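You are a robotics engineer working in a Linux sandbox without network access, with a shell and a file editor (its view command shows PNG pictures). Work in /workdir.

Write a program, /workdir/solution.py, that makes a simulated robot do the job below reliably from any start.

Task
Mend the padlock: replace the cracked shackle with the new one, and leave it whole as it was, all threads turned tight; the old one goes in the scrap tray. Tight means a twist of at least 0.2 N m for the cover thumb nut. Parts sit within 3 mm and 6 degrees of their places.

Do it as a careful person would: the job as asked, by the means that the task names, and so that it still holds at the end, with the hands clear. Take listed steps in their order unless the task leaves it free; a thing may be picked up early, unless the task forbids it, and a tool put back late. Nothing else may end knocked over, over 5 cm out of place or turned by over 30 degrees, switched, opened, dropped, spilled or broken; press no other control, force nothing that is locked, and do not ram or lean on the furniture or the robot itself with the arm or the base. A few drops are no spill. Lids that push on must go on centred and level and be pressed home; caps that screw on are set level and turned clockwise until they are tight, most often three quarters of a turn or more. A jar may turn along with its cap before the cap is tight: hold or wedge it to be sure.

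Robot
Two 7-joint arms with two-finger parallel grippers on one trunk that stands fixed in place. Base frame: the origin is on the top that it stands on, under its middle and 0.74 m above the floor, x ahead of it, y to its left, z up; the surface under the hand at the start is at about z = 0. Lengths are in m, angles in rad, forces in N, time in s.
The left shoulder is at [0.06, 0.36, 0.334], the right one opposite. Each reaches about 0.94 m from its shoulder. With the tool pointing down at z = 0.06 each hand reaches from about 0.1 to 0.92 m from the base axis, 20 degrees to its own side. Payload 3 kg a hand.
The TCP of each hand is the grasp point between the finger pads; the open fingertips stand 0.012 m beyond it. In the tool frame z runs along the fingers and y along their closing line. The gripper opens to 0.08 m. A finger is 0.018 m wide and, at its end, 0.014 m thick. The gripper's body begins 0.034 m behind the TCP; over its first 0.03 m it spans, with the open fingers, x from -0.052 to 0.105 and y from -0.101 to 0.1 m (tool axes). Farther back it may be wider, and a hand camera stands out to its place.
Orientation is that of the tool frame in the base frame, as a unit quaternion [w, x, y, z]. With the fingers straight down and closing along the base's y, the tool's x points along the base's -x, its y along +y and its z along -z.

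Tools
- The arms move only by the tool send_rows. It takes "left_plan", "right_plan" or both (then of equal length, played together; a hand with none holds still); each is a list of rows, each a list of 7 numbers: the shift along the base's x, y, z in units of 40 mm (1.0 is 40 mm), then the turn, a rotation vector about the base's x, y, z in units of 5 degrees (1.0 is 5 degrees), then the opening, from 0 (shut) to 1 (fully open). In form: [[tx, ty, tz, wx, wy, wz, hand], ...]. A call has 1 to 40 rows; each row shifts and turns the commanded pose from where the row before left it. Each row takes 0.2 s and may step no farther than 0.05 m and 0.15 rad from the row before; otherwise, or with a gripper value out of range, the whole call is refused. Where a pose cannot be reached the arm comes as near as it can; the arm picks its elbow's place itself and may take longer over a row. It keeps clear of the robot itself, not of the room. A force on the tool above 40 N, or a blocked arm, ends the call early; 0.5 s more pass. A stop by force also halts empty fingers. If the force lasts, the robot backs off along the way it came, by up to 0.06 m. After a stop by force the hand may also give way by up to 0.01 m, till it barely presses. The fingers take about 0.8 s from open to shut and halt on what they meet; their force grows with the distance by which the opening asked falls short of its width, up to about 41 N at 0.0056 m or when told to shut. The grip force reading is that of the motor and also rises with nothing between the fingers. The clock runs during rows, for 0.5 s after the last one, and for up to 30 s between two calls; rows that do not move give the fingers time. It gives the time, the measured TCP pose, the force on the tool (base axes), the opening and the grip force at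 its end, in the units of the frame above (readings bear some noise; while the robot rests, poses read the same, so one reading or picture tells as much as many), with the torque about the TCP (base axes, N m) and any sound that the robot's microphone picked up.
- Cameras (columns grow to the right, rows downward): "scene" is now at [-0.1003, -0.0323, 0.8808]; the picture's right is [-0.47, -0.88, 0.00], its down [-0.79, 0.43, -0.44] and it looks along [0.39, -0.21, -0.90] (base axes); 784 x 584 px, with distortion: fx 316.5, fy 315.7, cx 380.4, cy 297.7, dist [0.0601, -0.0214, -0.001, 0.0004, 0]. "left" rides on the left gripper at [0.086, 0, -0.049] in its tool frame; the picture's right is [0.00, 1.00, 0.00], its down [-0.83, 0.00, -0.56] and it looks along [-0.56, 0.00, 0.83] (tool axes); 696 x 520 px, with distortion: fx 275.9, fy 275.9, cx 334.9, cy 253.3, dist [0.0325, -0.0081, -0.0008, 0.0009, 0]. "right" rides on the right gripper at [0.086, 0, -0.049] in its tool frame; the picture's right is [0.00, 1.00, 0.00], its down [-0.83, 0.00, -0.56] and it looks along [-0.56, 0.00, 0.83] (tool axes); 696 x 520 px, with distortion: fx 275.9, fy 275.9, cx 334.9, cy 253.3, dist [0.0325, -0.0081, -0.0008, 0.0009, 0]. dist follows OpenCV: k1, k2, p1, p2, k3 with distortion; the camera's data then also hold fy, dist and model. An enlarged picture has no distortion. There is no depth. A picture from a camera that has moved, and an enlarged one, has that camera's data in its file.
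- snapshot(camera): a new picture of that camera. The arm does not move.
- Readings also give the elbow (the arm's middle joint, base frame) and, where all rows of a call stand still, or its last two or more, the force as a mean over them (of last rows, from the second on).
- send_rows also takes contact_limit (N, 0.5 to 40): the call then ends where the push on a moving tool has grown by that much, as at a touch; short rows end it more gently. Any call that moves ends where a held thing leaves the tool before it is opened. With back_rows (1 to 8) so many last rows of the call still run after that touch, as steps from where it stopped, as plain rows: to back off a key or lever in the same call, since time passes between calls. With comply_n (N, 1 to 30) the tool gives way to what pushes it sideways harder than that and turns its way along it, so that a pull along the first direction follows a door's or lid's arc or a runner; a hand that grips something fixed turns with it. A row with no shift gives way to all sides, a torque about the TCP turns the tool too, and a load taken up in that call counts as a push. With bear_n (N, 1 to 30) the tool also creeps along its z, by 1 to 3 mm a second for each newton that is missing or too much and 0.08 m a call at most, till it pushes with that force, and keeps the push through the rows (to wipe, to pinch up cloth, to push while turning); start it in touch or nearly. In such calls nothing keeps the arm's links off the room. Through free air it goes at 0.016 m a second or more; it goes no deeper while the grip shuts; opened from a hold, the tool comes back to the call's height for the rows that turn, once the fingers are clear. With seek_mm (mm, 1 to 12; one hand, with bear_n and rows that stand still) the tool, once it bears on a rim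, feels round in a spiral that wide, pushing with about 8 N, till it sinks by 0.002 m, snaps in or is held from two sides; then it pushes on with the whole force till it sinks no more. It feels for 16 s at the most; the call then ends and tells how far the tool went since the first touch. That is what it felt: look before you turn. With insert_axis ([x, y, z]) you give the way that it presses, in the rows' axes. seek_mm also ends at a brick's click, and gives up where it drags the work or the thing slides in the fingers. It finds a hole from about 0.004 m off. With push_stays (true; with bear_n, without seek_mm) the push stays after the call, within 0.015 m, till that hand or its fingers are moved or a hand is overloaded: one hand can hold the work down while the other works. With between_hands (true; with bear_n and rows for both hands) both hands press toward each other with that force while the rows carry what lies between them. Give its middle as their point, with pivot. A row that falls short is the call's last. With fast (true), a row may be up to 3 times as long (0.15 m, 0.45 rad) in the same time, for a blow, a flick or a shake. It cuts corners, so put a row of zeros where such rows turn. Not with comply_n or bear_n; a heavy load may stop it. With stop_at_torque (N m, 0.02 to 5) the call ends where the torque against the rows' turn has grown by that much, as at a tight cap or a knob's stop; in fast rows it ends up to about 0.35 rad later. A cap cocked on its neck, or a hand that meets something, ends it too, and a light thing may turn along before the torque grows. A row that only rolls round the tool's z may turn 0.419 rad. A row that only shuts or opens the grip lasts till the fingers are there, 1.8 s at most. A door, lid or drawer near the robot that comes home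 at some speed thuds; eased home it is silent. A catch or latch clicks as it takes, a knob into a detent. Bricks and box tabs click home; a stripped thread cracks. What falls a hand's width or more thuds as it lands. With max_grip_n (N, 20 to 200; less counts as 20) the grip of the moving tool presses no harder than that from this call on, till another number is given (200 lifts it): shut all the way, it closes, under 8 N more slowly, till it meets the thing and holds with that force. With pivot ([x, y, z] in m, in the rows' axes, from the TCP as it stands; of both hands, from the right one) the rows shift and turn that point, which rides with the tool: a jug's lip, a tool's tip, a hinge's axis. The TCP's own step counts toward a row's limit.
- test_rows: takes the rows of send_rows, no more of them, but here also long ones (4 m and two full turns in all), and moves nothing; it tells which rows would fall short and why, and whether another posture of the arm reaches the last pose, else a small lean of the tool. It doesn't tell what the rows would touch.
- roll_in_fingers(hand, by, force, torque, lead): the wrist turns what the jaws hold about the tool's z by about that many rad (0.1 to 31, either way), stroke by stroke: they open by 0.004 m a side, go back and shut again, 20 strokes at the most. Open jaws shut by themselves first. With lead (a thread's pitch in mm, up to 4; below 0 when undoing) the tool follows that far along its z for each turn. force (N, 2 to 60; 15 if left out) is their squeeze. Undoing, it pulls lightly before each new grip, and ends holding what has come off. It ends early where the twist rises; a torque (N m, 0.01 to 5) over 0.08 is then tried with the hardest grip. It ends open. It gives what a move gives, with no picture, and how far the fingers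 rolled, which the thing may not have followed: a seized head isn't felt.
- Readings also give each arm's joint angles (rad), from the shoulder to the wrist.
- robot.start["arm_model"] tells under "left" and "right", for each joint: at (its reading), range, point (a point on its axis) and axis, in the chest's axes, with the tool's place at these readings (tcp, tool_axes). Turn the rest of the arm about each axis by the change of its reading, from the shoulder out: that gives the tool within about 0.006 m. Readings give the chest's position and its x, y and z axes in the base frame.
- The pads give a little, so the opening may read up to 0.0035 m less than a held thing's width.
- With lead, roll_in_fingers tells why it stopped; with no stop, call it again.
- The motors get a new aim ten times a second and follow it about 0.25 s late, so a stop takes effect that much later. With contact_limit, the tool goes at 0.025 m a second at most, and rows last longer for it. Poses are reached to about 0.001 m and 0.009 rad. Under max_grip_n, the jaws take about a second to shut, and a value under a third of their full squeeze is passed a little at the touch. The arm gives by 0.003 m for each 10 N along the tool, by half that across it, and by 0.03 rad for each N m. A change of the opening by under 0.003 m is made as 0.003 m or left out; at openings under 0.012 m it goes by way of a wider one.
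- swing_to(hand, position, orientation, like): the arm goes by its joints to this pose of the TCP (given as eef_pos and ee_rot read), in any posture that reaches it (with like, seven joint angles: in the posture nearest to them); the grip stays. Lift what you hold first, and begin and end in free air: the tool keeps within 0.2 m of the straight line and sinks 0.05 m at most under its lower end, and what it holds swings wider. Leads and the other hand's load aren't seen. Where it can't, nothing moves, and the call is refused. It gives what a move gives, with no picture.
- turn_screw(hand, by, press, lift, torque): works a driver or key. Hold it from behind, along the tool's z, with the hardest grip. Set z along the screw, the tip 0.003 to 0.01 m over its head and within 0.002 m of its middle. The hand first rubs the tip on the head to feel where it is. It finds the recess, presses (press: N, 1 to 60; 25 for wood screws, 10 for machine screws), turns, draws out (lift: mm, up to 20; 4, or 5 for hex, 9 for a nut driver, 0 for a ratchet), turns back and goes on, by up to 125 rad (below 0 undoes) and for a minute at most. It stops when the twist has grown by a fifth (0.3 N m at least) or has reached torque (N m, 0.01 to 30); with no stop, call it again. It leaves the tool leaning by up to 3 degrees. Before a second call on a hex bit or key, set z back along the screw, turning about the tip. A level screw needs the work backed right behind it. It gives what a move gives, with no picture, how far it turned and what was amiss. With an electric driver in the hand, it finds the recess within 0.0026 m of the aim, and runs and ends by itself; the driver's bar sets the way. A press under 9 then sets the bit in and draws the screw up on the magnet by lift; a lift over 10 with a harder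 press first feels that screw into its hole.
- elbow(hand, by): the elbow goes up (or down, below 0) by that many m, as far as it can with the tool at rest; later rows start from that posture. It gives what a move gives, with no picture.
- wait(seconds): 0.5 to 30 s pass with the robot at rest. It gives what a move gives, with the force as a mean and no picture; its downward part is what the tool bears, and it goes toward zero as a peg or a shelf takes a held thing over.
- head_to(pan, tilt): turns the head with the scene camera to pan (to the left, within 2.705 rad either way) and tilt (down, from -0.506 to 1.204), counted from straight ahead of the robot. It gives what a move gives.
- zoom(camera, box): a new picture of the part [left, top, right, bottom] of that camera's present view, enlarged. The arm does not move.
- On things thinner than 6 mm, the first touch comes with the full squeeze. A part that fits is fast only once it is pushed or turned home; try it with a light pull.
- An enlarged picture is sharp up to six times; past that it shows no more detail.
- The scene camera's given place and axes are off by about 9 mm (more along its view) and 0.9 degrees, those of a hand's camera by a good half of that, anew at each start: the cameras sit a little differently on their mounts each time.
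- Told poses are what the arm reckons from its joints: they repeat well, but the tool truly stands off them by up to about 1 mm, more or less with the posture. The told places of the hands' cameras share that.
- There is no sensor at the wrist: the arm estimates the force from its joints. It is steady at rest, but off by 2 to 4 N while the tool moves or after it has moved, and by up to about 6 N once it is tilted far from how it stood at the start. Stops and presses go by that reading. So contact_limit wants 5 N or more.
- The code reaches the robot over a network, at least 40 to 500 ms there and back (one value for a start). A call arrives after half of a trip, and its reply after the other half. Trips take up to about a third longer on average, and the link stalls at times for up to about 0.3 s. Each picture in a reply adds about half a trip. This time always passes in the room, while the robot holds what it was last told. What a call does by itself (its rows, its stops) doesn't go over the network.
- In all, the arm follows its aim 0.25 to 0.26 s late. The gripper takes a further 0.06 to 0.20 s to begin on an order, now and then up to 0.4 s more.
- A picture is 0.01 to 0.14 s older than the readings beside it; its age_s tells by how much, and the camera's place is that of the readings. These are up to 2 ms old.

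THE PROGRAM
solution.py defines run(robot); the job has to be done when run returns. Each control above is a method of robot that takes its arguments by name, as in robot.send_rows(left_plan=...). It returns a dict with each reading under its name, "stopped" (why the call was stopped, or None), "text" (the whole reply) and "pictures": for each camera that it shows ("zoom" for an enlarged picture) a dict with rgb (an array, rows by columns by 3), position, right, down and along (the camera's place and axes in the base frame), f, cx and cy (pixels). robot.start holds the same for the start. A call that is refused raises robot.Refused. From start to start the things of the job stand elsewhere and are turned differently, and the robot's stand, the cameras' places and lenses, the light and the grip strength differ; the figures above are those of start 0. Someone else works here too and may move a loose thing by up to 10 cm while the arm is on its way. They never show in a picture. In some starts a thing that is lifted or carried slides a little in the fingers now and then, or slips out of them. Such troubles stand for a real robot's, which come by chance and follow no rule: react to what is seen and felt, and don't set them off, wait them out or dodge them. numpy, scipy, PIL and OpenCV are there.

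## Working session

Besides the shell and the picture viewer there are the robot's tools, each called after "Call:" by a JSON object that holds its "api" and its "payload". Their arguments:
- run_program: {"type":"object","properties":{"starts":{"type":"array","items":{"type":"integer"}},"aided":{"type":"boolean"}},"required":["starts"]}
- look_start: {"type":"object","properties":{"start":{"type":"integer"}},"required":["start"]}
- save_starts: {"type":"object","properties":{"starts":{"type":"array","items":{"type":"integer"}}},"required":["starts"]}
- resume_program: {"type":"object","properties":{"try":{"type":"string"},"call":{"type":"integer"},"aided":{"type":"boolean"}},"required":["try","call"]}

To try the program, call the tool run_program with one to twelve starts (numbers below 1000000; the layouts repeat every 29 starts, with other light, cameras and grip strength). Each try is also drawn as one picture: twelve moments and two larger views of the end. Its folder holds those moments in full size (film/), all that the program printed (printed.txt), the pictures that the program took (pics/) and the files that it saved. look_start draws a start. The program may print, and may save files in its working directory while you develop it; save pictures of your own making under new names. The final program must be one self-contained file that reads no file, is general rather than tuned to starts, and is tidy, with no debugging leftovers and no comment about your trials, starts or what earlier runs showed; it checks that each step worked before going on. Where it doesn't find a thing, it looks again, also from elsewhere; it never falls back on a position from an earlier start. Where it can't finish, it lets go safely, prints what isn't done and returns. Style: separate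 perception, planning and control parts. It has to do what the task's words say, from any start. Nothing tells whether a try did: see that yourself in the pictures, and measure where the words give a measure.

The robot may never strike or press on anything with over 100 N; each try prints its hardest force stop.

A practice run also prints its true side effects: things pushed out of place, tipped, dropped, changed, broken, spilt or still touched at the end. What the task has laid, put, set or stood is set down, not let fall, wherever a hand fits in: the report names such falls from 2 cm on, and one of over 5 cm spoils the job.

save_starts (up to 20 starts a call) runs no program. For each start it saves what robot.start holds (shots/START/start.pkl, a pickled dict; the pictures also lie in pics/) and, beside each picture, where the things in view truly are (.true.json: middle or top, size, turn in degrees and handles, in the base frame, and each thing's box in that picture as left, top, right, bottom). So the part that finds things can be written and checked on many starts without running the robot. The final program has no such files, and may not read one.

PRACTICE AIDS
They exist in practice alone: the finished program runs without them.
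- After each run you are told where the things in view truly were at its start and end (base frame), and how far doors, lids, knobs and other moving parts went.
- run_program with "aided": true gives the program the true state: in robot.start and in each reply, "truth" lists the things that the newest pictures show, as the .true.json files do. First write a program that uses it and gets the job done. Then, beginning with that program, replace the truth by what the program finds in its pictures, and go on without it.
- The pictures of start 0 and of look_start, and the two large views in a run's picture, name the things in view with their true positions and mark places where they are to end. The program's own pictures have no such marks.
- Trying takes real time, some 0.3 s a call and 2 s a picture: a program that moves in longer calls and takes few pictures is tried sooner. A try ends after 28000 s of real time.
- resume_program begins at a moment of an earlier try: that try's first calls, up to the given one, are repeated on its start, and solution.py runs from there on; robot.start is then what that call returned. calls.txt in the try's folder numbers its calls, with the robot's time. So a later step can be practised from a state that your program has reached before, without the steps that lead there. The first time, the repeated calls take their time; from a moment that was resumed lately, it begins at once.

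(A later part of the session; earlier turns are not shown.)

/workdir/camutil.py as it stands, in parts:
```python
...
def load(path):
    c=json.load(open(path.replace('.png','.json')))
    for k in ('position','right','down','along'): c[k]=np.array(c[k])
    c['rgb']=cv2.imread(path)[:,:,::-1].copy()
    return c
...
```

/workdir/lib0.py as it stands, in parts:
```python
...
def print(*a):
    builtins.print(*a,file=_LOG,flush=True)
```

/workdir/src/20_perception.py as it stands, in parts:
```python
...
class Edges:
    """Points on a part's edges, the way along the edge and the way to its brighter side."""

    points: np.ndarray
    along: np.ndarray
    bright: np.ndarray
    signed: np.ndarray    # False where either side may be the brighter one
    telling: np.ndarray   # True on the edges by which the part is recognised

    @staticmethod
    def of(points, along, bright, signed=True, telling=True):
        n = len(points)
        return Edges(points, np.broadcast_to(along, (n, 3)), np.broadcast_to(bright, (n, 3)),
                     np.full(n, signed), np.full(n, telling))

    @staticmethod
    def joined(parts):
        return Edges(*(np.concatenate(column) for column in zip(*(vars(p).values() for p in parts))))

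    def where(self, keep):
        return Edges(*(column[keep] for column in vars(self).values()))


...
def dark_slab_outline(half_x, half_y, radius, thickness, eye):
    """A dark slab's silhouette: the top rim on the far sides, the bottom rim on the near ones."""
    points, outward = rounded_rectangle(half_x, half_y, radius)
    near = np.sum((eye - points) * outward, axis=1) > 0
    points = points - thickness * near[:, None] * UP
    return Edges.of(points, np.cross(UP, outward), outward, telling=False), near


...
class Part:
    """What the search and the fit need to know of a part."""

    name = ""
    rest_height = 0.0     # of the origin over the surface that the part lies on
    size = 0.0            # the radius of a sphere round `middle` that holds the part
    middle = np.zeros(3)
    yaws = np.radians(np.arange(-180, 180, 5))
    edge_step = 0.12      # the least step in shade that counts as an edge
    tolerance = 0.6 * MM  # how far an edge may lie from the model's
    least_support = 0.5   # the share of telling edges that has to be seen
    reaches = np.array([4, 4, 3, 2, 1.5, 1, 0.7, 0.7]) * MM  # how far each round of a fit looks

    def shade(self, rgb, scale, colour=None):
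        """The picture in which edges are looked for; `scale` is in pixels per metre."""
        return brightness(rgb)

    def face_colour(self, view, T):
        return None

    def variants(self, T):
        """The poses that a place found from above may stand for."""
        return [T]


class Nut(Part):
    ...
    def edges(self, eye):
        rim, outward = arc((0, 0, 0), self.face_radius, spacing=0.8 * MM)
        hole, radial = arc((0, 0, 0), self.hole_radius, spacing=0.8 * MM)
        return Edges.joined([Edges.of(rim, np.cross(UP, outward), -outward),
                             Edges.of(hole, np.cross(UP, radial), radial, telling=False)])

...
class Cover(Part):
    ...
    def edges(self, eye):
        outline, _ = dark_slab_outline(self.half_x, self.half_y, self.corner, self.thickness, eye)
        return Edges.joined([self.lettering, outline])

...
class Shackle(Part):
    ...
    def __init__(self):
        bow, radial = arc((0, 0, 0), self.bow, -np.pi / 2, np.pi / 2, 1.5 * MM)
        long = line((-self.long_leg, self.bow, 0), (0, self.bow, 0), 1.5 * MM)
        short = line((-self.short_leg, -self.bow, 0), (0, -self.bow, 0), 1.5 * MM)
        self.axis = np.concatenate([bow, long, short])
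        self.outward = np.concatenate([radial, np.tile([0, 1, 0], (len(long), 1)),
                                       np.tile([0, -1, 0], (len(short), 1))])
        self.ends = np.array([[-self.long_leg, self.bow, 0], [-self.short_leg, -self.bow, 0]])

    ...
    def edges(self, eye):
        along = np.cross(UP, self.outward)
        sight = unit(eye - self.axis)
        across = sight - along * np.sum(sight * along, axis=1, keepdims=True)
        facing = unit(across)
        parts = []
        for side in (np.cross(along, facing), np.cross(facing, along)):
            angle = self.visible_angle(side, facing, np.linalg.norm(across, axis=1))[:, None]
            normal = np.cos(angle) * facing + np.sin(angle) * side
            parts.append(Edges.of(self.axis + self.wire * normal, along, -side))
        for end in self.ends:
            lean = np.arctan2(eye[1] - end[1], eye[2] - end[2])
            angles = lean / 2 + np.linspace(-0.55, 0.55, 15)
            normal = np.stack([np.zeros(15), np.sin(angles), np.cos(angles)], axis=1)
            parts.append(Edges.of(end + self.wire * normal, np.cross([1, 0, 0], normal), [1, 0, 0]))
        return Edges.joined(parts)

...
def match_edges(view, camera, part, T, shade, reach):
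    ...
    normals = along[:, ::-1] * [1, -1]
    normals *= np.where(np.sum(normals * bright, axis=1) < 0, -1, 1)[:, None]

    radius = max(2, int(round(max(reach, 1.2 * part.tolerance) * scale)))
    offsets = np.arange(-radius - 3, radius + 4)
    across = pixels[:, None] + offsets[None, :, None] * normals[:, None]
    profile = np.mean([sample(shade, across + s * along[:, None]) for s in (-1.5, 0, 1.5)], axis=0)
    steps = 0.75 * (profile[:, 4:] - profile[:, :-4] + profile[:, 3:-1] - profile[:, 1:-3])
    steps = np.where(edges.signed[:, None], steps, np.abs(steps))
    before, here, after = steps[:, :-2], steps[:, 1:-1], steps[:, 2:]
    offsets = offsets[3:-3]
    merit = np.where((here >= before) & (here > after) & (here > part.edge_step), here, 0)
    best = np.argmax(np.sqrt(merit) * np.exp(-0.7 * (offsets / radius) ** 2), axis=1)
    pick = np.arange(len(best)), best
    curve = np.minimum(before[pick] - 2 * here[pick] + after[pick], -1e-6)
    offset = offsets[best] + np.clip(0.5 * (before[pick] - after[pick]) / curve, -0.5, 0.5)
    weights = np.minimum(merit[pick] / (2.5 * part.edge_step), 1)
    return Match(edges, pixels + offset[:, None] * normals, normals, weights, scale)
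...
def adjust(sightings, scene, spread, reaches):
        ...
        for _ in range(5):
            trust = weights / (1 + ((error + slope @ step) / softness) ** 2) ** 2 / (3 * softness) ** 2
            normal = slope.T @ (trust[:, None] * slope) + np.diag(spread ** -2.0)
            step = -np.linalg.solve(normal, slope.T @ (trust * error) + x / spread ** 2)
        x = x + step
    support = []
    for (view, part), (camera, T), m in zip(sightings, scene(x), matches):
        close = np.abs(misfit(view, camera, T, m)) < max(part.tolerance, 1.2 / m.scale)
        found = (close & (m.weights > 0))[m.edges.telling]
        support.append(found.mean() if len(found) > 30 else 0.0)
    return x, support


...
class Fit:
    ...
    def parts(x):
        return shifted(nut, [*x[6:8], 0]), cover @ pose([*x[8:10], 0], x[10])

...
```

View /workdir/start0/pics/000_scene.png

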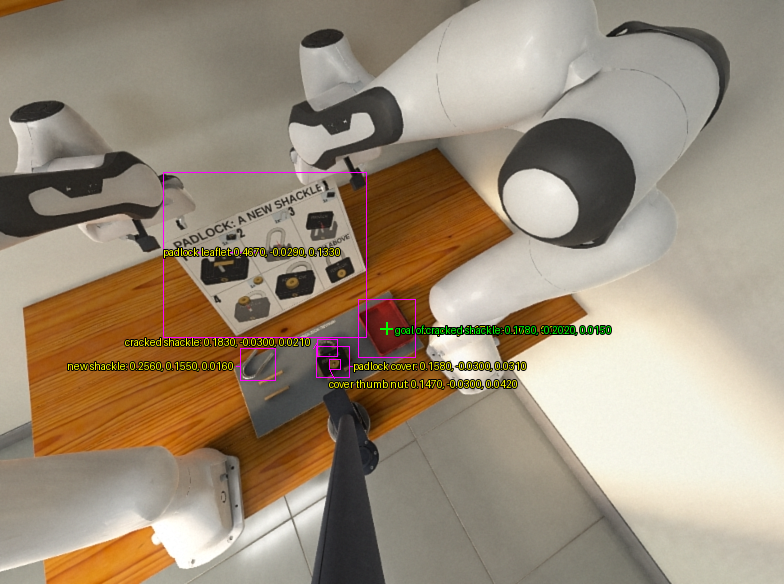

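```bash
cd /workdir && cat solution.py | tail -40 && cut -c1-220 runs/017_start1/log.txt | head -90; cat camutil.py; ls runs/011_start2/pics runs/011_start2
```

```text
        return r
    def go(s,p,R=None,g=None,step=0.04,turn=None,**k): return s.send(s.rows(p,R,g,step,turn=turn),**k)
    def test(s,rows): return s.r.test_rows(**{s.side+'_plan':rows})

def zoom_at(robot,A,pt,half):
    c=robot.start['pictures'].get(A.side) if 'pictures' in robot.start else None
    loc=A.R.T@(np.array(pt)-A.p)-np.array([0.086,0,-0.049])
    z=loc@np.array([-0.562,0,0.827]); u=335+276*loc[1]/z; v=253+276*(loc@np.array([-0.827,0,-0.562]))/z
    h=276*half/z
    box=[int(max(0,u-h*4/3)),int(max(0,v-h)),int(min(696,u+h*4/3)),int(min(520,v+h))]
    return robot.zoom(camera=A.side,box=box)
def tr(r,*names):
    for t in r.get('truth',[]):
        if t['name'] in names: print('   TRUTH',t['name'],t.get('centre'),t.get('size'),t.get('yaw'),t.get('tilt'),t.get('foot_top_z'))

import builtins
_LOG=open('log.txt','w')
def print(*a):
    builtins.print(*a,file=_LOG,flush=True)
import re
def run(robot):
    L=Arm(robot,'left'); R=Arm(robot,'right')
    def go(A,p,yaw=None): return A.send(A.rows(p,None if yaw is None else yawR(yaw),step=0.048,astep=0.148)+[[0,0,0,0,0,0,A.g]])
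    go(L,[L.p[0],L.p[1],0.32]); go(R,[R.p[0],R.p[1],0.32])
    go(L,[0.40,0.50,0.32]); go(L,[0.25,0.78,0.30],60)
    def scan(A,sg,ys):
        xs=np.arange(0.06,0.29,0.03); first=True
        for yaw in (-30,0,45,90,135,180,225,270):
            print(A.side,'yaw',sg*yaw)
            for y in ys:
                rows=A.rows([0.30,y,0.06],turn=sg*(yaw-45),step=0.1,astep=0.6); n=len(rows)+1
                rows+=[[0,0,-0.035/0.04,0,0,0,1]]+[[-0.03/0.04,0,0,0,0,0,1]]*8
                r=A.test(rows)
                print('   y %.2f n %d'%(y,n),r['text'][:330].replace('\n',' | '))
                if first: print({k:v for k,v in r.items() if k!='text'}); first=False
    go(R,[0.40,-0.2,0.32],20); go(R,[0.22,0.0,0.31],45); go(R,[0.19,0.0,0.15],45)
    scan(R,1,(-0.11,-0.03,0.06,0.13,0.20))
    go(R,[0.22,0.0,0.31],45); go(R,[0.40,-0.2,0.32],20); go(R,[0.46,-0.48,0.32],0)
    go(L,[0.40,0.50,0.32],0); go(L,[0.22,0.0,0.31],-45); go(L,[0.19,0.0,0.15],-45)
    scan(L,-1,(-0.20,-0.11,-0.03,0.06,0.13))
left t 1.1 p [0.5678 0.0684 0.3203] rv [ 0.  -0.1  0. ] F [-0.4, -0.5, 1.5] M [0.14, -0.08, -0.16] gap 0.08 0.1 q [0.456, 0.122, 0.068, 1.944, -0.009, 1.073, 0.529] None []
right t 2.1 p [ 0.4972 -0.3601  0.3199] rv [0.1 0.  0. ] F [1.0, 0.0, -0.1] M [0.01, 0.07, -0.01] gap 0.08 0.0 q [-0.003, -0.318, 0.002, 2.445, 0.003, 1.014, -0.002] None []
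left t 5.0 p [0.3993 0.5007 0.3202] rv [ 0.  -0.1  0. ] F [0.8, -0.7, 0.0] M [0.19, 0.07, -0.12] gap 0.08 0.0 q [0.042, -0.599, -0.408, 2.635, -0.257, 1.079, -0.178] None []
left t 7.5 p [0.2497 0.7803 0.3002] rv [-0.4  0.  60.1] F [0.3, -0.3, 1.8] M [0.18, 0.04, -0.12] gap 0.08 0.1 q [-0.333, -0.311, -0.784, 2.395, -0.255, 0.988, 0.099] None []
right t 9.1 p [ 0.4    -0.2006  0.32  ] rv [ 0.  -0.2 19.7] F [-0.8, 0.2, 0.1] M [0.08, -0.15, 0.13] gap 0.08 0.0 q [0.234, -0.532, 0.194, 2.62, 0.113, 1.045, 0.0] None []
right t 11.1 p [ 2.201e-01 -1.000e-04  3.103e-01] rv [ 0.   0.1 45.3] F [0.5, -0.4, 0.5] M [0.04, -0.13, -0.05] gap 0.08 0.1 q [0.593, -0.515, 0.531, 2.576, 0.293, 1.04, 0.124] None []
right t 12.7 p [ 1.905e-01 -1.000e-04  1.500e-01] rv [ 0.   0.1 45.2] F [0.6, -0.6, 1.1] M [0.05, 0.08, 0.22] gap 0.08 0.1 q [0.545, -0.162, 0.723, 2.775, 0.225, 0.501, 0.274] None []
right yaw -30
   y -0.11 n 4 every row is in reach
{'stopped': None, 'every row is in reach': '', 'truth': [{'name': 'new shackle', 'centre': [0.14, 0.111, 0.02], 'size': [0.058, 0.092, 0.014], 'yaw': 31.0, 'tilt': 10, 'foot_top_z': [0.008, 0.032]}, {'name': 'padlock cov
   y -0.03 n 4 right hand would fall short: row 10, 11, 12 (row 10: the arm would meet the robot's body; short by 0.011 m and 0.0 rad; no clear posture reaches the last pose from here)
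   y 0.06 n 4 right hand would fall short: row 11, 12 (row 11: the arm would meet the robot's body; short by 0.03 m and 0.0 rad; no clear posture reaches the last pose from here)
   y 0.13 n 4 right hand would fall short: row 11, 12 (row 11: the arm would meet the robot's body; short by 0.009 m and 0.0 rad; another posture of the arm reaches the last pose)
   y 0.20 n 4 right hand would fall short: row 8, 9, 10, 11, 12 (row 8: the arm would meet the robot's body; short by 0.013 m and 0.0 rad; no clear posture reaches the last pose from here; it does with the tool turned by
right yaw 0
   y -0.11 n 3 every row is in reach
   y -0.03 n 3 right hand would fall short: row 9, 10, 11 (row 9: the arm would meet the robot's body; short by 0.016 m and 0.0 rad; no clear posture reaches the last pose from here)
   y 0.06 n 3 right hand would fall short: row 11 (row 11: the arm would meet the robot's body; short by 0.006 m and 0.0 rad; no clear posture reaches the last pose from here)
   y 0.13 n 3 right hand would fall short: row 11 (row 11: the arm would meet the robot's body; short by 0.01 m and 0.0 rad; another posture of the arm reaches the last pose)
   y 0.20 n 4 right hand would fall short: row 9, 10, 11, 12 (row 9: the arm would meet the robot's body; short by 0.013 m and 0.0 rad; no clear posture reaches the last pose from here)
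right yaw 45
   y -0.11 n 3 right hand would fall short: row 11 (row 11: the arm would meet the robot's body; short by 0.018 m and 0.0 rad; no clear posture reaches the last pose from here; it does with the tool turned by [0.192, 0.1
   y -0.03 n 3 right hand would fall short: row 10, 11 (row 10: the arm would meet the robot's body; short by 0.018 m and 0.0 rad; no clear posture reaches the last pose from here)
   y 0.06 n 3 right hand would fall short: row 10, 11 (row 10: the arm would meet the robot's body; short by 0.028 m and 0.0 rad; no clear posture reaches the last pose from here; it does with the tool turned by [-0.367,
   y 0.13 n 3 every row is in reach
   y 0.20 n 4 right hand would fall short: row 8, 9, 10, 11, 12 (row 8: the arm would meet the robot's body; short by 0.014 m and 0.0 rad; no clear posture reaches the last pose from here; it does with the tool turned by
right yaw 90
   y -0.11 n 3 every row is in reach
   y -0.03 n 3 right hand would fall short: row 9, 10, 11 (row 9: the arm would meet the robot's body; short by 0.01 m and 0.0 rad; no clear posture reaches the last pose from here)
   y 0.06 n 3 right hand would fall short: row 11 (row 11: the arm would meet the robot's body; short by 0.028 m and 0.0 rad; no clear posture reaches the last pose from here)
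   y 0.13 n 3 every row is in reach
   y 0.20 n 4 every row is in reach
right yaw 135
   y -0.11 n 4 every row is in reach
   y -0.03 n 4 right hand would fall short: row 12 (row 12: the arm would meet the robot's body; short by 0.023 m and 0.0 rad; no clear posture reaches the last pose from here; it does with the tool turned by [0.0, 0.524
   y 0.06 n 4 right hand would fall short: row 11, 12 (row 11: the arm would meet the robot's body; short by 0.026 m and 0.0 rad; no clear posture reaches the last pose from here)
   y 0.13 n 4 every row is in reach
   y 0.20 n 4 right hand would fall short: row 11, 12 (row 11: the arm would meet the robot's body; short by 0.004 m and 0.0 rad; no clear posture reaches the last pose from here; it does with the tool turned by [0.192, 
right yaw 180
   y -0.11 n 5 every row is in reach
   y -0.03 n 5 right hand would fall short: row 13 (row 13: the arm would meet the robot's body; short by 0.024 m and 0.0 rad; no clear posture reaches the last pose from here)
   y 0.06 n 5 right hand would fall short: row 13 (row 13: the arm would meet the robot's body; short by 0.005 m and 0.0 rad; no clear posture reaches the last pose from here)
   y 0.13 n 5 every row is in reach
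   y 0.20 n 5 right hand would fall short: row 10, 11, 12, 13 (row 10: the arm would meet the robot's body; short by 0.015 m and 0.0 rad; no clear posture reaches the last pose from here)
right yaw 225
   y -0.11 n 7 right hand would fall short: row 15 (row 15: the arm would meet the robot's body; short by 0.019 m and 0.0 rad; no clear posture reaches the last pose from here; it does with the tool turned by [0.192, 0.1
   y -0.03 n 7 right hand would fall short: row 14, 15 (row 14: the arm would meet the robot's body; short by 0.019 m and 0.0 rad; no clear posture reaches the last pose from here)
   y 0.06 n 7 every row is in reach
   y 0.13 n 7 every row is in reach
   y 0.20 n 7 right hand would fall short: row 11, 12, 13, 14, 15 (row 11: the arm would meet the robot's body; short by 0.011 m and 0.0 rad; no clear posture reaches the last pose from here; it does with the tool turned
right yaw 270
   y -0.11 n 8 every row is in reach
   y -0.03 n 8 right hand would fall short: row 14, 15, 16 (row 14: the arm would meet the robot's body; short by 0.013 m and 0.0 rad; no clear posture reaches the last pose from here)
   y 0.06 n 8 right hand would fall short: row 16 (row 16: the arm would meet the robot's body; short by 0.028 m and 0.0 rad; no clear posture reaches the last pose from here)
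   y 0.13 n 8 every row is in reach
   y 0.20 n 8 right hand would fall short: row 13, 14, 15, 16 (row 13: the arm would meet the robot's body; short by 0.015 m and 0.0 rad; no clear posture reaches the last pose from here)
right t 18.5 p [0.2192 0.     0.3097] rv [-0.2 -0.1 44.8] F [0.8, -0.6, -0.4] M [0.03, 0.08, 0.05] gap 0.08 0.0 q [0.593, -0.517, 0.534, 2.578, 0.291, 1.037, 0.136] None []
right t 20.5 p [ 0.3998 -0.2005  0.3197] rv [ 0.1  0.1 20. ] F [0.6, -0.4, 0.2] M [0.01, 0.13, 0.1] gap 0.08 0.1 q [0.246, -0.527, 0.182, 2.618, 0.11, 1.049, -0.002] None []
right t 22.6 p [ 0.4598 -0.4797  0.3204] rv [ 0.3 -0.2  0. ] F [0.1, -0.5, 1.4] M [0.1, 0.04, 0.05] gap 0.08 0.0 q [-0.096, -0.389, -0.187, 2.503, -0.075, 1.023, -0.23] None []
left t 25.0 p [0.4005 0.4992 0.3203] rv [ 0.5  0.  -0.1] F [-1.1, 0.2, 1.2] M [0.09, 0.06, -0.18] gap 0.08 0.0 q [0.051, -0.597, -0.41, 2.634, -0.264, 1.08, -0.168] None []
left t 28.2 p [0.2205 0.0008 0.3097] rv [ -0.4   0.1 -44.9] F [-1.1, 0.5, 0.1] M [-0.04, 0.08, -0.14] gap 0.08 0.0 q [0.759, -0.482, 0.374, 2.588, 0.206, 1.014, 0.201] None []
left t 29.8 p [1.901e-01 1.000e-04 1.502e-01] rv [  0.   -0.2 -44.9] F [-0.3, 1.1, 0.7] M [0.04, 0.01, -0.08] gap 0.08 0.0 q [0.733, -0.145, 0.524, 2.78, 0.148, 0.489, 0.337] None []
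left yaw 30
   y -0.20 n 4 left hand would fall short: row 8, 9, 10, 11, 12 (row 8: the arm would meet the robot's body; short by 0.013 m and 0.0 rad; no clear posture reaches the last pose from here; it does with the tool turned by
{'stopped': None, 'left hand would fall short': "row 8, 9, 10, 11, 12 (row 8: the arm would meet the robot's body; short by 0.013 m and 0.0 rad; no clear posture reaches the last pose from here; it does with the tool tur
   y -0.11 n 4 left hand would fall short: row 11, 12 (row 11: the arm would meet the robot's body; short by 0.03 m and 0.0 rad; no clear posture reaches the last pose from here; it does with the tool turned by [0.07, 0.
   y -0.03 n 4 left hand would fall short: row 11, 12 (row 11: the arm would meet the robot's body; short by 0.01 m and 0.0 rad; no clear posture reaches the last pose from here)
   y 0.06 n 4 left hand would fall short: row 10, 11, 12 (row 10: the arm would meet the robot's body; short by 0.01 m and 0.0 rad; no clear posture reaches the last pose from here; it does with the tool turned by [-0.45
   y 0.13 n 4 every row is in reach
left yaw 0
   y -0.20 n 4 left hand would fall short: row 9, 10, 11, 12 (row 9: the arm would meet the robot's body; short by 0.013 m and 0.0 rad; no clear posture reaches the last pose from here)
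   y -0.11 n 3 left hand would fall short: row 11 (row 11: the arm would meet the robot's body; short by 0.02 m and 0.0 rad; no clear posture reaches the last pose from here; it does with the tool turned by [0.0, 0.262, 
   y -0.03 n 3 left hand would fall short: row 9, 10, 11 (row 9: the arm would meet the robot's body; short by 0.016 m and 0.0 rad; no clear posture reaches the last pose from here)
   y 0.06 n 3 left hand would fall short: row 11 (row 11: the arm would meet the robot's body; short by 0.005 m and 0.0 rad; no clear posture reaches the last pose from here)
   y 0.13 n 3 every row is in reach
left yaw -45
   y -0.20 n 4 left hand would fall short: row 8, 9, 10, 11, 12 (row 8: the arm would meet the robot's body; short by 0.014 m and 0.0 rad; no clear posture reaches the last pose from here; it does with the tool turned by
   y -0.11 n 3 left hand would fall short: row 10, 11 (row 10: the arm would meet the robot's body; short by 0.006 m and 0.0 rad; no clear posture reaches the last pose from here; it does with the tool turned by [0.0, 0.
   y -0.03 n 3 left hand would fall short: row 10, 11 (row 10: the arm would meet the robot's body; short by 0.005 m and 0.0 rad; no clear posture reaches the last pose from here; it does with the tool turned by [-0.367,
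   y 0.06 n 3 left hand would fall short: row 10, 11 (row 10: the arm would meet the robot's body; short by 0.026 m and 0.0 rad; no clear posture reaches the last pose from here)
   y 0.13 n 3 every row is in reach
left yaw -90
   y -0.20 n 4 every row is in reach
   y -0.11 n 3 every row is in reach
   y -0.03 n 3 left hand would fall short: row 9, 10, 11 (row 9: the arm would meet the robot's body; short by 0.011 m and 0.0 rad; no clear posture reaches the last pose from here)
   y 0.06 n 3 left hand would fall short: row 11 (row 11: the arm would meet the robot's body; short by 0.026 m and 0.0 rad; no clear posture reaches the last pose from here)
   y 0.13 n 3 every row is in reach
left yaw -135
   y -0.20 n 4 left hand would fall short: row 12 (row 12: the arm would meet the robot's body; short by 0.033 m and 0.0 rad; no clear posture reaches the last pose from here; it does with the tool turned by [-0.262, 0.0
   y -0.11 n 4 left hand would fall short: row 12 (row 12: the arm would meet the robot's body; short by 0.02 m and 0.0 rad; no clear posture reaches the last pose from here; it does with the tool turned by [0.192, 0.192
import json, numpy as np, cv2
def load(path):
    c=json.load(open(path.replace('.png','.json')))
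    for k in ('position','right','down','along'): c[k]=np.array(c[k])
    c['rgb']=cv2.imread(path)[:,:,::-1].copy()
    return c
def ray(c,u,v):
    K=np.array([[c['f'],0,c['cx']],[0,c.get('fy',c['f']),c['cy']],[0,0,1]])
    x,y=cv2.undistortPoints(np.array([[[u,v]]],float),K,np.array(c.get('dist',[0]*5),float))[0,0]
    return x*c['right']+y*c['down']+c['along']
def hit(c,u,v,val,ax=2):
    d=ray(c,u,v); return c['position']+d*(val-c['position'][ax])/d[ax]
runs/011_start2:
calls.txt
film
film.png
pics
printed.txt
solution.py

runs/011_start2/pics:
000_left.json
000_left.png
000_right.json
000_right.png
000_scene.json
000_scene.png
002_zoom.json
002_zoom.png
003_zoom.json
003_zoom.png
013_zoom.json
013_zoom.png
015_zoom.json
015_zoom.png
018_zoom.json
018_zoom.png
020_zoom.json
020_zoom.png
024_zoom.json
024_zoom.png
026_zoom.json
026_zoom.png
```

```bash
cd /workdir && python3 - <<'E'
import re
cur=None;tab={}
for l in open('runs/017_start1/log.txt'):
    m=re.match(r'(left|right) yaw (-?\d+)',l)
    if m: cur=(m[1],int(m[2])); tab[cur]=[]; continue
    m=re.match(r'\s+y (\S+) n (\d+) (.*)',l)
    if m:
        n=int(m[2]); t=m[3]
        if 'every row' in t: s='  ok '
        else:
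            r=int(re.search(r'row (\d+)',t)[1]); sh=float(re.search(r'short by (\S+) m',t)[1])
            s='%.3f'%(0.30-0.03*(r-n)+sh)+('' if 'body' in t else '*')
        tab[cur].append((m[1],s))
for k,v in tab.items(): print(k[0][0],'%5d'%k[1],' | '.join('%s: %s'%a for a in v))
E
python3 - <<'E'
import json,glob
for s in range(29):
    t=json.load(open(f'/workdir/shots/{s}/pics/000_scene.true.json')) if glob.glob(f'/workdir/shots/{s}/pics/000_scene.true.json') else None
    if t is None: print(s,glob.glob(f'/workdir/shots/{s}/*')); break
    L=t if isinstance(t,list) else t.get('things',t)
    print(s,[(x['name'][:12],x.get('centre'),x.get('size'),x.get('yaw'),x.get('tilt')) for x in L if x['name'] in('new shackle','padlock leaflet')])
E
```

```text
r   -30 -0.11:   ok  | -0.03: 0.131 | 0.06: 0.120 | 0.13: 0.099 | 0.20: 0.193
r     0 -0.11:   ok  | -0.03: 0.136 | 0.06: 0.066 | 0.13: 0.070 | 0.20: 0.163
r    45 -0.11: 0.078 | -0.03: 0.108 | 0.06: 0.118 | 0.13:   ok  | 0.20: 0.194
r    90 -0.11:   ok  | -0.03: 0.130 | 0.06: 0.088 | 0.13:   ok  | 0.20:   ok 
r   135 -0.11:   ok  | -0.03: 0.083 | 0.06: 0.116 | 0.13:   ok  | 0.20: 0.094
r   180 -0.11:   ok  | -0.03: 0.084 | 0.06: 0.065 | 0.13:   ok  | 0.20: 0.165
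r   225 -0.11: 0.079 | -0.03: 0.109 | 0.06:   ok  | 0.13:   ok  | 0.20: 0.191
r   270 -0.11:   ok  | -0.03: 0.133 | 0.06: 0.088 | 0.13:   ok  | 0.20: 0.165
l    30 -0.20: 0.193 | -0.11: 0.120 | -0.03: 0.100 | 0.06: 0.130 | 0.13:   ok 
l     0 -0.20: 0.163 | -0.11: 0.080 | -0.03: 0.136 | 0.06: 0.065 | 0.13:   ok 
l   -45 -0.20: 0.194 | -0.11: 0.096 | -0.03: 0.095 | 0.06: 0.116 | 0.13:   ok 
l   -90 -0.20:   ok  | -0.11:   ok  | -0.03: 0.131 | 0.06: 0.086 | 0.13:   ok 
l  -135 -0.20: 0.093 | -0.11: 0.080 | -0.03: 0.108 | 0.06:   ok  | 0.13:   ok 
l  -180 -0.20: 0.164 | -0.11:   ok  | -0.03: 0.083 | 0.06: 0.065 | 0.13:   ok 
l  -225 -0.20: 0.190 | -0.11:   ok  | -0.03: 0.081 | 0.06: 0.116 | 0.13:   ok 
l  -270 -0.20: 0.164 | -0.11:   ok  | -0.03: 0.131 | 0.06: 0.086 | 0.13:   ok 
0 [('new shackle', [0.256, 0.155, 0.016], [0.058, 0.092, 0.014], 31.0, 0), ('padlock leaf', [0.467, -0.029, 0.133], [0.42, 0.193, 0.265], -88.0, 0)]
1 [('new shackle', [0.14, 0.111, 0.02], [0.058, 0.092, 0.014], 31.0, 10), ('padlock leaf', [0.437, -0.081, 0.133], [0.42, 0.193, 0.265], -86.0, 0)]
2 [('new shackle', [0.099, 0.173, 0.016], [0.058, 0.092, 0.014], -141.0, 0), ('padlock leaf', [0.456, -0.031, 0.133], [0.42, 0.193, 0.265], -85.0, 0)]
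3 [('new shackle', [0.255, 0.122, 0.018], [0.058, 0.092, 0.014], -68.0, 5), ('padlock leaf', [0.443, -0.114, 0.133], [0.42, 0.193, 0.265], -88.0, 0)]
4 [('new shackle', [0.107, 0.138, 0.016], [0.058, 0.092, 0.014], -35.0, 0), ('padlock leaf', [0.452, 0.028, 0.133], [0.42, 0.193, 0.265], -81.0, 0)]
5 [('new shackle', [0.19, 0.12, 0.024], [0.058, 0.092, 0.014], -46.0, 0), ('padlock leaf', [0.445, 0.052, 0.133], [0.42, 0.193, 0.265], -92.0, 0)]
6 [('new shackle', [0.159, 0.149, 0.02], [0.058, 0.092, 0.014], -144.0, 11), ('padlock leaf', [0.464, -0.009, 0.133], [0.42, 0.193, 0.265], -74.0, 0)]
7 [('new shackle', [0.177, 0.134, 0.024], [0.058, 0.092, 0.014], 137.0, 0), ('padlock leaf', [0.434, -0.053, 0.133], [0.42, 0.193, 0.265], -94.0, 0)]
8 [('new shackle', [0.185, 0.102, 0.024], [0.058, 0.092, 0.014], -21.0, 1), ('padlock leaf', [0.448, -0.106, 0.133], [0.42, 0.193, 0.265], -83.0, 0)]
9 [('new shackle', [0.237, 0.155, 0.02], [0.058, 0.092, 0.014], -105.0, 7), ('padlock leaf', [0.458, 0.033, 0.133], [0.42, 0.193, 0.265], -80.0, 0)]
10 [('new shackle', [0.216, 0.148, 0.02], [0.058, 0.092, 0.014], 71.0, 10), ('padlock leaf', [0.428, -0.119, 0.133], [0.42, 0.193, 0.265], -93.0, 0)]
11 [('new shackle', [0.248, 0.159, 0.016], [0.058, 0.092, 0.014], -80.0, 0), ('padlock leaf', [0.396, -0.13, 0.133], [0.42, 0.193, 0.265], -90.0, 0)]
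12 [('new shackle', [0.215, 0.114, 0.02], [0.058, 0.092, 0.014], 150.0, 10), ('padlock leaf', [0.436, -0.1, 0.133], [0.42, 0.193, 0.265], -93.0, 0)]
13 [('new shackle', [0.257, 0.2, 0.016], [0.058, 0.092, 0.014], 99.0, 0), ('padlock leaf', [0.439, -0.089, 0.133], [0.42, 0.193, 0.265], -92.0, 0)]
14 [('new shackle', [0.107, 0.145, 0.016], [0.058, 0.092, 0.014], 142.0, 0), ('padlock leaf', [0.43, -0.011, 0.133], [0.42, 0.193, 0.265], -97.0, 0)]
15 [('new shackle', [0.204, 0.109, 0.021], [0.058, 0.092, 0.014], 28.0, 13), ('padlock leaf', [0.451, -0.038, 0.133], [0.42, 0.193, 0.265], -92.0, 0)]
16 [('new shackle', [0.26, 0.125, 0.016], [0.058, 0.092, 0.014], 1.0, 0), ('padlock leaf', [0.442, 0.095, 0.133], [0.42, 0.193, 0.265], -99.0, 0)]
17 [('new shackle', [0.226, 0.178, 0.022], [0.058, 0.092, 0.014], 161.0, 15), ('padlock leaf', [0.434, -0.08, 0.133], [0.42, 0.193, 0.265], -81.0, 0)]
18 [('new shackle', [0.101, 0.121, 0.016], [0.058, 0.092, 0.014], -61.0, 0), ('padlock leaf', [0.452, 0.013, 0.133], [0.42, 0.193, 0.265], -103.0, 0)]
19 [('new shackle', [0.156, 0.129, 0.025], [0.058, 0.092, 0.014], -108.0, 14), ('padlock leaf', [0.415, -0.143, 0.133], [0.42, 0.193, 0.265], -95.0, 0)]
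20 [('new shackle', [0.176, 0.202, 0.016], [0.058, 0.092, 0.014], -141.0, 0), ('padlock leaf', [0.436, 0.073, 0.133], [0.42, 0.193, 0.265], -80.0, 0)]
21 [('new shackle', [0.277, 0.111, 0.014], [0.058, 0.092, 0.014], 1.0, 17), ('padlock leaf', [0.458, -0.009, 0.133], [0.42, 0.193, 0.265], -81.0, 0)]
22 [('new shackle', [0.149, 0.188, 0.019], [0.058, 0.092, 0.014], 108.0, 8), ('padlock leaf', [0.443, -0.082, 0.133], [0.42, 0.193, 0.265], -99.0, 0)]
23 [('new shackle', [0.166, 0.119, 0.022], [0.058, 0.092, 0.014], -41.0, 9), ('padlock leaf', [0.443, -0.008, 0.133], [0.42, 0.193, 0.265], -83.0, 0)]
24 [('new shackle', [0.163, 0.147, 0.021], [0.058, 0.092, 0.014], 143.0, 11), ('padlock leaf', [0.425, 0.073, 0.133], [0.42, 0.193, 0.265], -96.0, 0)]
25 [('new shackle', [0.212, 0.194, 0.016], [0.058, 0.092, 0.014], -37.0, 0), ('padlock leaf', [0.409, -0.021, 0.133], [0.42, 0.193, 0.265], -92.0, 0)]
26 [('new shackle', [0.093, 0.142, 0.016], [0.058, 0.092, 0.014], -43.0, 0), ('padlock leaf', [0.424, -0.126, 0.133], [0.42, 0.193, 0.265], -88.0, 0)]
27 [('new shackle', [0.194, 0.189, 0.019], [0.058, 0.092, 0.014], -143.0, 9), ('padlock leaf', [0.424, -0.01, 0.133], [0.42, 0.193, 0.265], -83.0, 0)]
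28 [('new shackle', [0.136, 0.098, 0.02], [0.058, 0.092, 0.014], -51.0, 7), ('padlock leaf', [0.432, -0.116, 0.133], [0.42, 0.193, 0.265], -97.0, 0)]
```

View /workdir/runs/011_start2/pics/002_zoom.png

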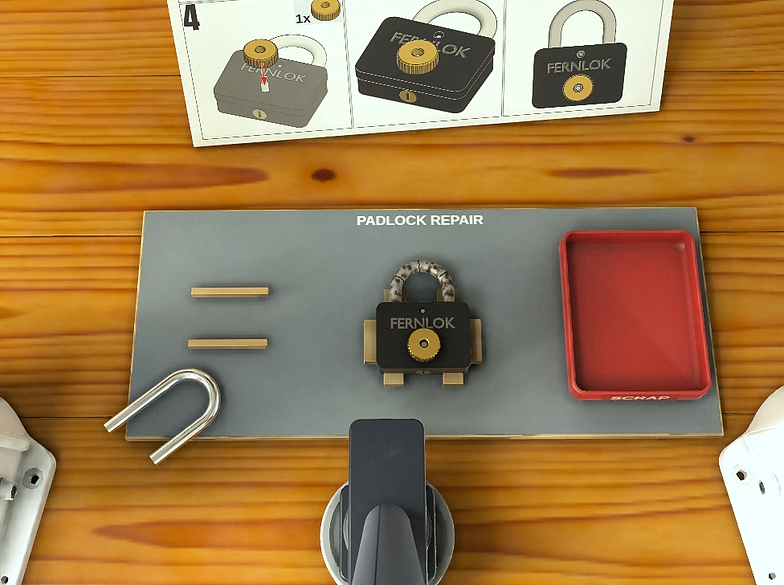

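```bash
cd /workdir && python3 - <<'E'
import pickle,numpy as np,json
for s in range(0,29):
    d=pickle.load(open(f'shots/{s}/start.pkl','rb'))
    print(s,d['left_eef_pos'],d['right_eef_pos'],d['left_ee_rot'],d['right_ee_rot'],d['head pan, tilt'])
print([k for k in d]); print({k:(v if k!='rgb' else v.shape) for k,v in d['pictures']['left'].items()})
print(json.dumps(d['arm_model']['left'])[:1500]); print(json.dumps(d['arm_model']['right'])[:1500])
E
cat runs/011_start2/calls.txt | cut -c1-150 | head -12; cat runs/011_start2/pics/013_zoom.json; grep -h -o "\] [^]]*$" runs/01[2-6]*/log.txt | sort | uniq -c | sort -rn | head -5; grep -h -v "None \[\]" runs/01[2-6]*/log.txt | grep -v TRUTH | sed 's/.* q \[[^]]*\]//' | cut -c1-260 | sed 's/[0-9.]\+/N/g' | sort | uniq -c | sort -rn | head -20
```

```text
0 [0.547, 0.1834, 0.2688] [0.4741, -0.2407, 0.2969] [0.0, -0.001, 1.0, 0.0] [0.0, -0.001, 1.0, 0.0] [-0.494, 1.114]
1 [0.5678, 0.0687, 0.3541] [0.4975, -0.3603, 0.2981] [0.001, 0.0, 1.0, 0.0] [0.0, 0.0, 1.0, 0.001] [0.286, 1.201]
2 [0.5373, 0.1569, 0.2669] [0.5617, -0.3301, 0.3309] [0.0, 0.0, 1.0, 0.0] [-0.001, 0.0, 1.0, 0.0] [-0.079, 1.251]
3 [0.6478, 0.1016, 0.3115] [0.4424, -0.2965, 0.3178] [0.0, 0.0, 1.0, 0.0] [0.0, 0.0, 1.0, 0.0] [-0.218, 1.225]
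4 [0.5519, 0.0822, 0.3063] [0.4459, -0.3347, 0.2674] [0.0, 0.001, 1.0, 0.001] [0.001, -0.001, 1.0, 0.0] [-0.012, 1.251]
5 [0.5485, 0.1371, 0.2531] [0.5601, -0.3396, 0.282] [0.0, 0.0, 1.0, 0.0] [0.0, 0.0, 1.0, 0.0] [0.091, 1.148]
6 [0.5878, 0.0886, 0.2681] [0.5398, -0.43, 0.316] [0.0, -0.001, 1.0, 0.0] [0.0, -0.001, 1.0, 0.0] [-0.122, 1.089]
7 [0.5568, 0.0616, 0.3067] [0.4926, -0.3726, 0.2932] [0.001, -0.001, 1.0, -0.001] [0.0, 0.0, 1.0, 0.0] [0.066, 1.25]
8 [0.6049, 0.122, 0.3494] [0.5042, -0.3076, 0.3467] [0.0, -0.001, 1.0, 0.0] [0.0, 0.0, 1.0, 0.0] [-0.257, 1.196]
9 [0.5439, 0.1306, 0.2592] [0.5266, -0.3845, 0.3368] [-0.001, 0.0, 1.0, 0.0] [0.0, 0.0, 1.0, 0.0] [-0.241, 1.201]
10 [0.6358, 0.1386, 0.3166] [0.4503, -0.3135, 0.274] [0.0, 0.0, 1.0, 0.0] [0.0, 0.0, 1.0, 0.0] [0.173, 1.066]
11 [0.5966, 0.1164, 0.328] [0.5542, -0.3542, 0.3314] [0.0, 0.001, 1.0, 0.0] [0.0, 0.0, 1.0, 0.0] [0.138, 1.119]
12 [0.6255, 0.1064, 0.3048] [0.5396, -0.3527, 0.3139] [0.0, 0.001, 1.0, 0.0] [0.0, -0.001, 1.0, 0.0] [-0.241, 1.222]
13 [0.5113, 0.1696, 0.3086] [0.5304, -0.2368, 0.2565] [0.0, 0.0, 1.0, 0.0] [0.0, -0.001, 1.0, 0.0] [-0.183, 1.124]
14 [0.654, 0.1366, 0.3423] [0.4692, -0.3239, 0.3352] [0.0, 0.0, 1.0, 0.0] [0.0, 0.0, 1.0, 0.0] [-0.112, 1.091]
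15 [0.57, 0.1041, 0.2605] [0.5313, -0.3755, 0.3535] [0.0, -0.001, 1.0, 0.0] [0.0, -0.001, 1.0, 0.0] [-0.239, 1.22]
16 [0.5086, 0.1051, 0.3533] [0.5725, -0.3347, 0.3096] [0.0, -0.001, 1.0, 0.0] [0.001, -0.001, 1.0, 0.0] [0.005, 1.084]
17 [0.6564, 0.2147, 0.3155] [0.5081, -0.3059, 0.3509] [0.0, -0.001, 1.0, 0.0] [0.0, -0.001, 1.0, 0.0] [-0.152, 1.22]
18 [0.5512, 0.1502, 0.2983] [0.5128, -0.2901, 0.2913] [0.0, 0.0, 1.0, 0.0] [0.001, 0.001, 1.0, 0.001] [0.101, 1.031]
19 [0.6604, 0.1229, 0.2916] [0.54, -0.3922, 0.3214] [0.0, 0.0, 1.0, 0.0] [0.0, 0.0, 1.0, 0.0] [-0.079, 1.138]
20 [0.62, 0.209, 0.2704] [0.5821, -0.3615, 0.3071] [-0.001, 0.0, 1.0, 0.0] [0.0, 0.001, 1.0, 0.0] [0.164, 1.012]
21 [0.6275, 0.1273, 0.332] [0.5221, -0.2969, 0.2534] [0.0, 0.0, 1.0, 0.0] [0.0, -0.001, 1.0, 0.0] [-0.126, 1.007]
22 [0.6443, 0.1904, 0.2586] [0.604, -0.3109, 0.3552] [0.0, 0.0, 1.0, 0.0] [0.001, -0.002, 1.0, -0.001] [-0.164, 1.134]
23 [0.5912, 0.1245, 0.3041] [0.5202, -0.3151, 0.3587] [0.0, 0.001, 1.0, 0.0] [0.001, -0.001, 1.0, -0.001] [-0.218, 1.094]
24 [0.5547, 0.0741, 0.3041] [0.5085, -0.3543, 0.3199] [0.0, 0.0, 1.0, 0.0] [-0.001, -0.001, 1.0, 0.0] [-0.037, 1.15]
25 [0.6553, 0.1705, 0.3526] [0.5294, -0.3235, 0.2737] [0.0, 0.0, 1.0, 0.0] [-0.001, 0.0, 1.0, 0.0] [-0.037, 1.14]
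26 [0.6621, 0.1169, 0.2872] [0.5428, -0.3309, 0.3014] [0.0, 0.0, 1.0, 0.0] [0.0, 0.0, 1.0, 0.0] [-0.164, 1.159]
27 [0.6671, 0.1803, 0.3216] [0.4745, -0.2338, 0.2923] [0.001, -0.001, 1.0, 0.0] [0.0, -0.001, 1.0, 0.0] [0.19, 1.213]
28 [0.5551, 0.0747, 0.3275] [0.5021, -0.2955, 0.3195] [0.0, -0.001, 1.0, 0.0] [0.0, 0.0, 1.0, 0.0] [-0.182, 1.084]
['stopped', 'text', 'time', 'left_eef_pos', 'left_ee_rot', 'left_wrist_force', 'left_moment', 'left_finger_gap', 'left_gripper_force', 'left_joint angles', 'left_elbow', 'right_eef_pos', 'right_ee_rot', 'right_wrist_force', 'right_moment', 'right_finger_gap', 'right_gripper_force', 'right_joint angles', 'right_elbow', 'chest position', 'chest axes', 'head pan, tilt', 'pictures', 'arm_model']
{'position': array([0.4691, 0.074 , 0.377 ]), 'right': array([-7.0e-04,  1.0e+00, -1.7e-03]), 'down': array([0.8264, 0.0016, 0.563 ]), 'along': array([ 0.563 , -0.001 , -0.8264]), 'f': 275.9, 'cx': 334.9, 'cy': 253.3, 'fy': 275.9, 'dist': array([ 0.0325, -0.0081, -0.0008,  0.0009,  0.    ]), 'model': 'radial', 'age_s': 0.042, 'rgb': (520, 696, 3)}
{"at": [0.40596, 0.07575, 0.12008, 1.98706, -0.0103, 1.07914, 0.53128], "range": [[-2.86234, 2.86234], [-1.72788, 1.72788], [-2.86234, 2.86234], [0.10472, 3.03687], [-2.86234, 2.86234], [-0.57596, 3.12414], [-3.64774, 2.07694]], "point": [[0.06, 0.36, 0.0], [0.06, 0.36, 0.0], [0.082, 0.3506, 0.3151], [0.1531, 0.3092, 0.3089], [0.4791, 0.119, 0.2004], [0.4791, 0.119, 0.2004], [0.5551, 0.0745, 0.0935]], "axis": [[0.0, 0.0, -1.0], [0.3949, 0.9187, 0.0], [-0.0695, 0.0299, -0.9971], [0.5017, 0.865, -0.0091], [-0.7605, 0.446, 0.4719], [0.5059, 0.8626, -0.0001], [-0.0001, 0.0001, 1.0]], "slides": [false, false, false, false, false, false, false], "tcp": [0.5551, 0.0744, -0.0065], "tool_axes": [[-1.0, -0.0008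, -0.0001], [-0.0008, 1.0, -0.0001], [0.0001, -0.0001, -1.0]]}
{"at": [0.0665, -0.28885, 0.0747, 2.41798, 0.02513, 1.01177, 0.12479], "range": [[-2.86234, 2.86234], [-1.72788, 1.72788], [-2.86234, 2.86234], [0.10472, 3.03687], [-2.86234, 2.86234], [-0.57596, 3.12414], [-3.64774, 2.07694]], "point": [[0.06, -0.36, 0.0], [0.06, -0.36, 0.0], [-0.0298, -0.366, 0.3029], [0.0485, -0.3546, 0.3264], [0.4146, -0.3066, 0.1926], [0.4146, -0.3066, 0.1926], [0.502, -0.2957, 0.0856]], "axis": [[0.0, 0.0, 1.0], [-0.0664, 0.9978, 0.0], [-0.2842, -0.0189, 0.9586], [-0.1375, 0.9903, -0.0212], [0.8412, 0.1055, -0.5304], [-0.1244, 0.9922, 0.0], [0.0, 0.0, -1.0]], "slides": [false, false, false, false, false, false, false], "tcp": [0.502, -0.2957, -0.0144], "tool_axes": [[-1.0, 0.0001, 0.0], [0.0001, 1.0, 0.0], [0.0, 0.0, -1.0]]}
1 1.1 s head_to
2 1.2 s zoom
3 1.3 s zoom
4 2.6 s send_rows
5 3.5 s send_rows
6 5.9 s send_rows
7 8.3 s send_rows
8 10.2 s send_rows
9 12.1 s send_rows
10 13.9 s send_rows
11 14.0 s zoom
12 16.8 s send_rows
{"position": [0.0816, -0.0444, 0.1578], "right": [-0.1689, 0.9856, -0.0053], "down": [0.8155, 0.1427, 0.5609], "along": [0.5536, 0.0904, -0.8279], "f": 702.4, "cx": 344.4, "cy": 264.0, "age_s": 0.09}      2  stopped in row N (left hand): the torque grew by the amount asked; the commanded pose is now the measured one ['stopped in row N (left hand): the torque grew by the amount asked; the commanded pose is now the measured one']
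```

```bash
cd /workdir && python3 - <<'E'
p='src/20_perception.py'; s=open(p).read()
s=s.replace('''    telling: np.ndarray   # True on the edges by which the part is recognised

    @staticmethod
    def of(points, along, bright, signed=True, telling=True):
        n = len(points)
        return Edges(points, np.broadcast_to(along, (n, 3)), np.broadcast_to(bright, (n, 3)),
                     np.full(n, signed), np.full(n, telling))
''','''    group: np.ndarray     # a part is recognised when each of its groups above 0 is seen

    @staticmethod
    def of(points, along, bright, group=1):
        n = len(points)
        return Edges(points, np.broadcast_to(along, (n, 3)), np.broadcast_to(bright, (n, 3)),
                     np.broadcast_to(group, n))
''')
s=s.replace('''    signed: np.ndarray    # False where either side may be the brighter one
''','')
s=s.replace("    steps = np.where(edges.signed[:, None], steps, np.abs(steps))\n","")
s=s.replace("telling=False","group=0")
s=s.replace("# the share of telling edges that has to be seen","# the share of its edges that has to be seen")
s=s.replace('''        self.ends = np.array(''','''        self.limb = np.repeat([1, 2, 3], [len(bow), len(long), len(short)])
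        self.ends = np.array(''')
s=s.replace("parts.append(Edges.of(self.axis + self.wire * normal, along, -side))","parts.append(Edges.of(self.axis + self.wire * normal, along, -side, self.limb))")
s=s.replace('''            parts.append(Edges.of(end + self.wire * normal, np.cross([1, 0, 0], normal), [1, 0, 0]))''','''            along = np.cross([1, 0, 0], normal)
            parts.append(Edges.of(end + self.wire * normal, along, [1, 0, 0], group=0))''')
s=s.replace('''        found = (close & (m.weights > 0))[m.edges.telling]
        support.append(found.mean() if len(found) > 30 else 0.0)
    return x, support
''','''        support.append(share_found(close & (m.weights > 0), m.edges.group))
    return x, support


def share_found(found, group):
    """Between the share found of all telling edges and that of the worst group of them."""
    if np.sum(group > 0) < 30:
        return 0.0
    worst = min(found[group == g].mean() for g in np.unique(group[group > 0]))
    return float(found[group > 0].mean() + worst) / 2
''')
open(p,'w').write(s)
E
grep -n "signed\|telling" src/20_perception.py; ls runs/007_start1/pics runs/010_start1/pics runs/012_start1/pics | grep -v json | tr '\n' ' '; cat mont.py; cat runs/012_start1/solution.py | sed -n '/^def run/,$p'; grep TRUTH runs/012_start1/log.txt | cut -c1-120 | head -50
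```

```text
525:    """Between the share found of all telling edges and that of the worst group of them."""
runs/007_start1/pics: 000_left.png 000_right.png 000_scene.png 008_left.png 009_scene.png 011_zoom.png 013_zoom.png 015_zoom.png 018_zoom.png 020_zoom.png 022_zoom.png 025_zoom.png 028_left.png 029_zoom.png 032_zoom.png  runs/010_start1/pics: 041_zoom.png 045_zoom.png 048_zoom.png 051_zoom.png 055_zoom.png 057_zoom.png 064_zoom.png 066_zoom.png 068_zoom.png 073_zoom.png 075_left.png 078_left.png 081_left.png 084_zoom.png 086_zoom.png 088_zoom.png  runs/012_start1/pics: 090_zoom.png 098_zoom.png 101_zoom.png 103_zoom.png 105_zoom.png 109_zoom.png 117_zoom.png 119_zoom.png 122_zoom.png import sys
from PIL import Image, ImageDraw
def mont(files,out,cols=3,w=600):
    ims=[Image.open(f).convert('RGB') for f in files]
    h=int(w*ims[0].height/ims[0].width)
    M=Image.new('RGB',(w*cols,h*((len(ims)+cols-1)//cols)))
    for i,im in enumerate(ims):
        im=im.resize((w,int(w*im.height/im.width)),Image.LANCZOS); ImageDraw.Draw(im).text((3,3),files[i][-28:],fill=(255,255,0))
        M.paste(im,(w*(i%cols),h*(i//cols)))
    M.save(out)
if __name__=='__main__': mont(sys.argv[4:],sys.argv[1],int(sys.argv[2]),int(sys.argv[3]))
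def run(robot):
    L=Arm(robot,'left'); L.g=1
    L.go([0.20,0.0,0.10],yawR(-90))
    L.go([0.235,0.046,0.06],yawR(0),g=0.9)
    L.go([0.235,0.046,0.035],yawR(0),g=0.9)
    L.go([0.235,0.046,0.025],step=0.003,contact_limit=6)
    L.send([[0,0,0,0,0,0,0]]*3,max_grip_n=50)
    L.go(L.p+[0,0,0.04],step=0.008)
    tr(zoom_at(robot,L,L.p-[0,0,0.008],0.05),'padlock cover','padlock case')
    L.go([0.159,-0.03,0.066],yawR(-90),step=0.02)
    L.go([0.159,-0.03,0.061],yawR(-90),step=0.02)
    tr(zoom_at(robot,L,L.p-[0,0,0.012],0.05),'padlock cover','padlock case')
    L.go([0.159,-0.03,0.036],step=0.002,contact_limit=6)
    tr(zoom_at(robot,L,L.p-[0,0,0.008],0.05),'padlock cover','padlock case')
    L.send([[0,0,0,0,0,0,0]]*4,bear_n=10)
    tr(zoom_at(robot,L,L.p-[0,0,0.008],0.05),'padlock cover','padlock case')
    L.go(L.p,g=0.85)
    L.go(L.p+[0,0,0.07])
    tr(zoom_at(robot,L,[0.16,-0.03,0.035],0.055),'padlock cover','padlock case','cover thumb nut')
    L.go([0.15,-0.112,0.06],yawR(-90),g=0.55)
    L.go([0.15,-0.112,0.035],yawR(-90),g=0.55)
    L.go([0.15,-0.112,0.026],step=0.003,contact_limit=6)
    L.send([[0,0,0,0,0,0,0]]*3,max_grip_n=30)
    L.go(L.p+[0,0,0.04],step=0.008)
    L.go([0.147,-0.03,0.066],yawR(-90),step=0.02)
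    L.go([0.147,-0.03,0.063],yawR(-90),step=0.02)
    tr(zoom_at(robot,L,L.p-[0,0,0.012],0.03),'cover thumb nut','padlock case')
    L.go([0.147,-0.03,0.052],step=0.001,contact_limit=5)
    tr(zoom_at(robot,L,L.p-[0,0,0.012],0.03),'cover thumb nut','padlock case')
    r=L.show(robot.roll_in_fingers(hand='left',by=6,lead=1.0,force=20,torque=0.35)); print(r['text'])
    tr(zoom_at(robot,L,L.p-[0,0,0.012],0.03),'cover thumb nut','padlock case')grep: runs/012_start1/log.txt: No such file or directory
```

```bash
cd /workdir && python3 mont.py m.png 4 440 runs/010_start1/pics/{041,048,051,055,057,064,066,068,073,084,086,088}_zoom.png runs/012_start1/pics/{090,098,105,117}_zoom.png
```

```text
(no output)
```

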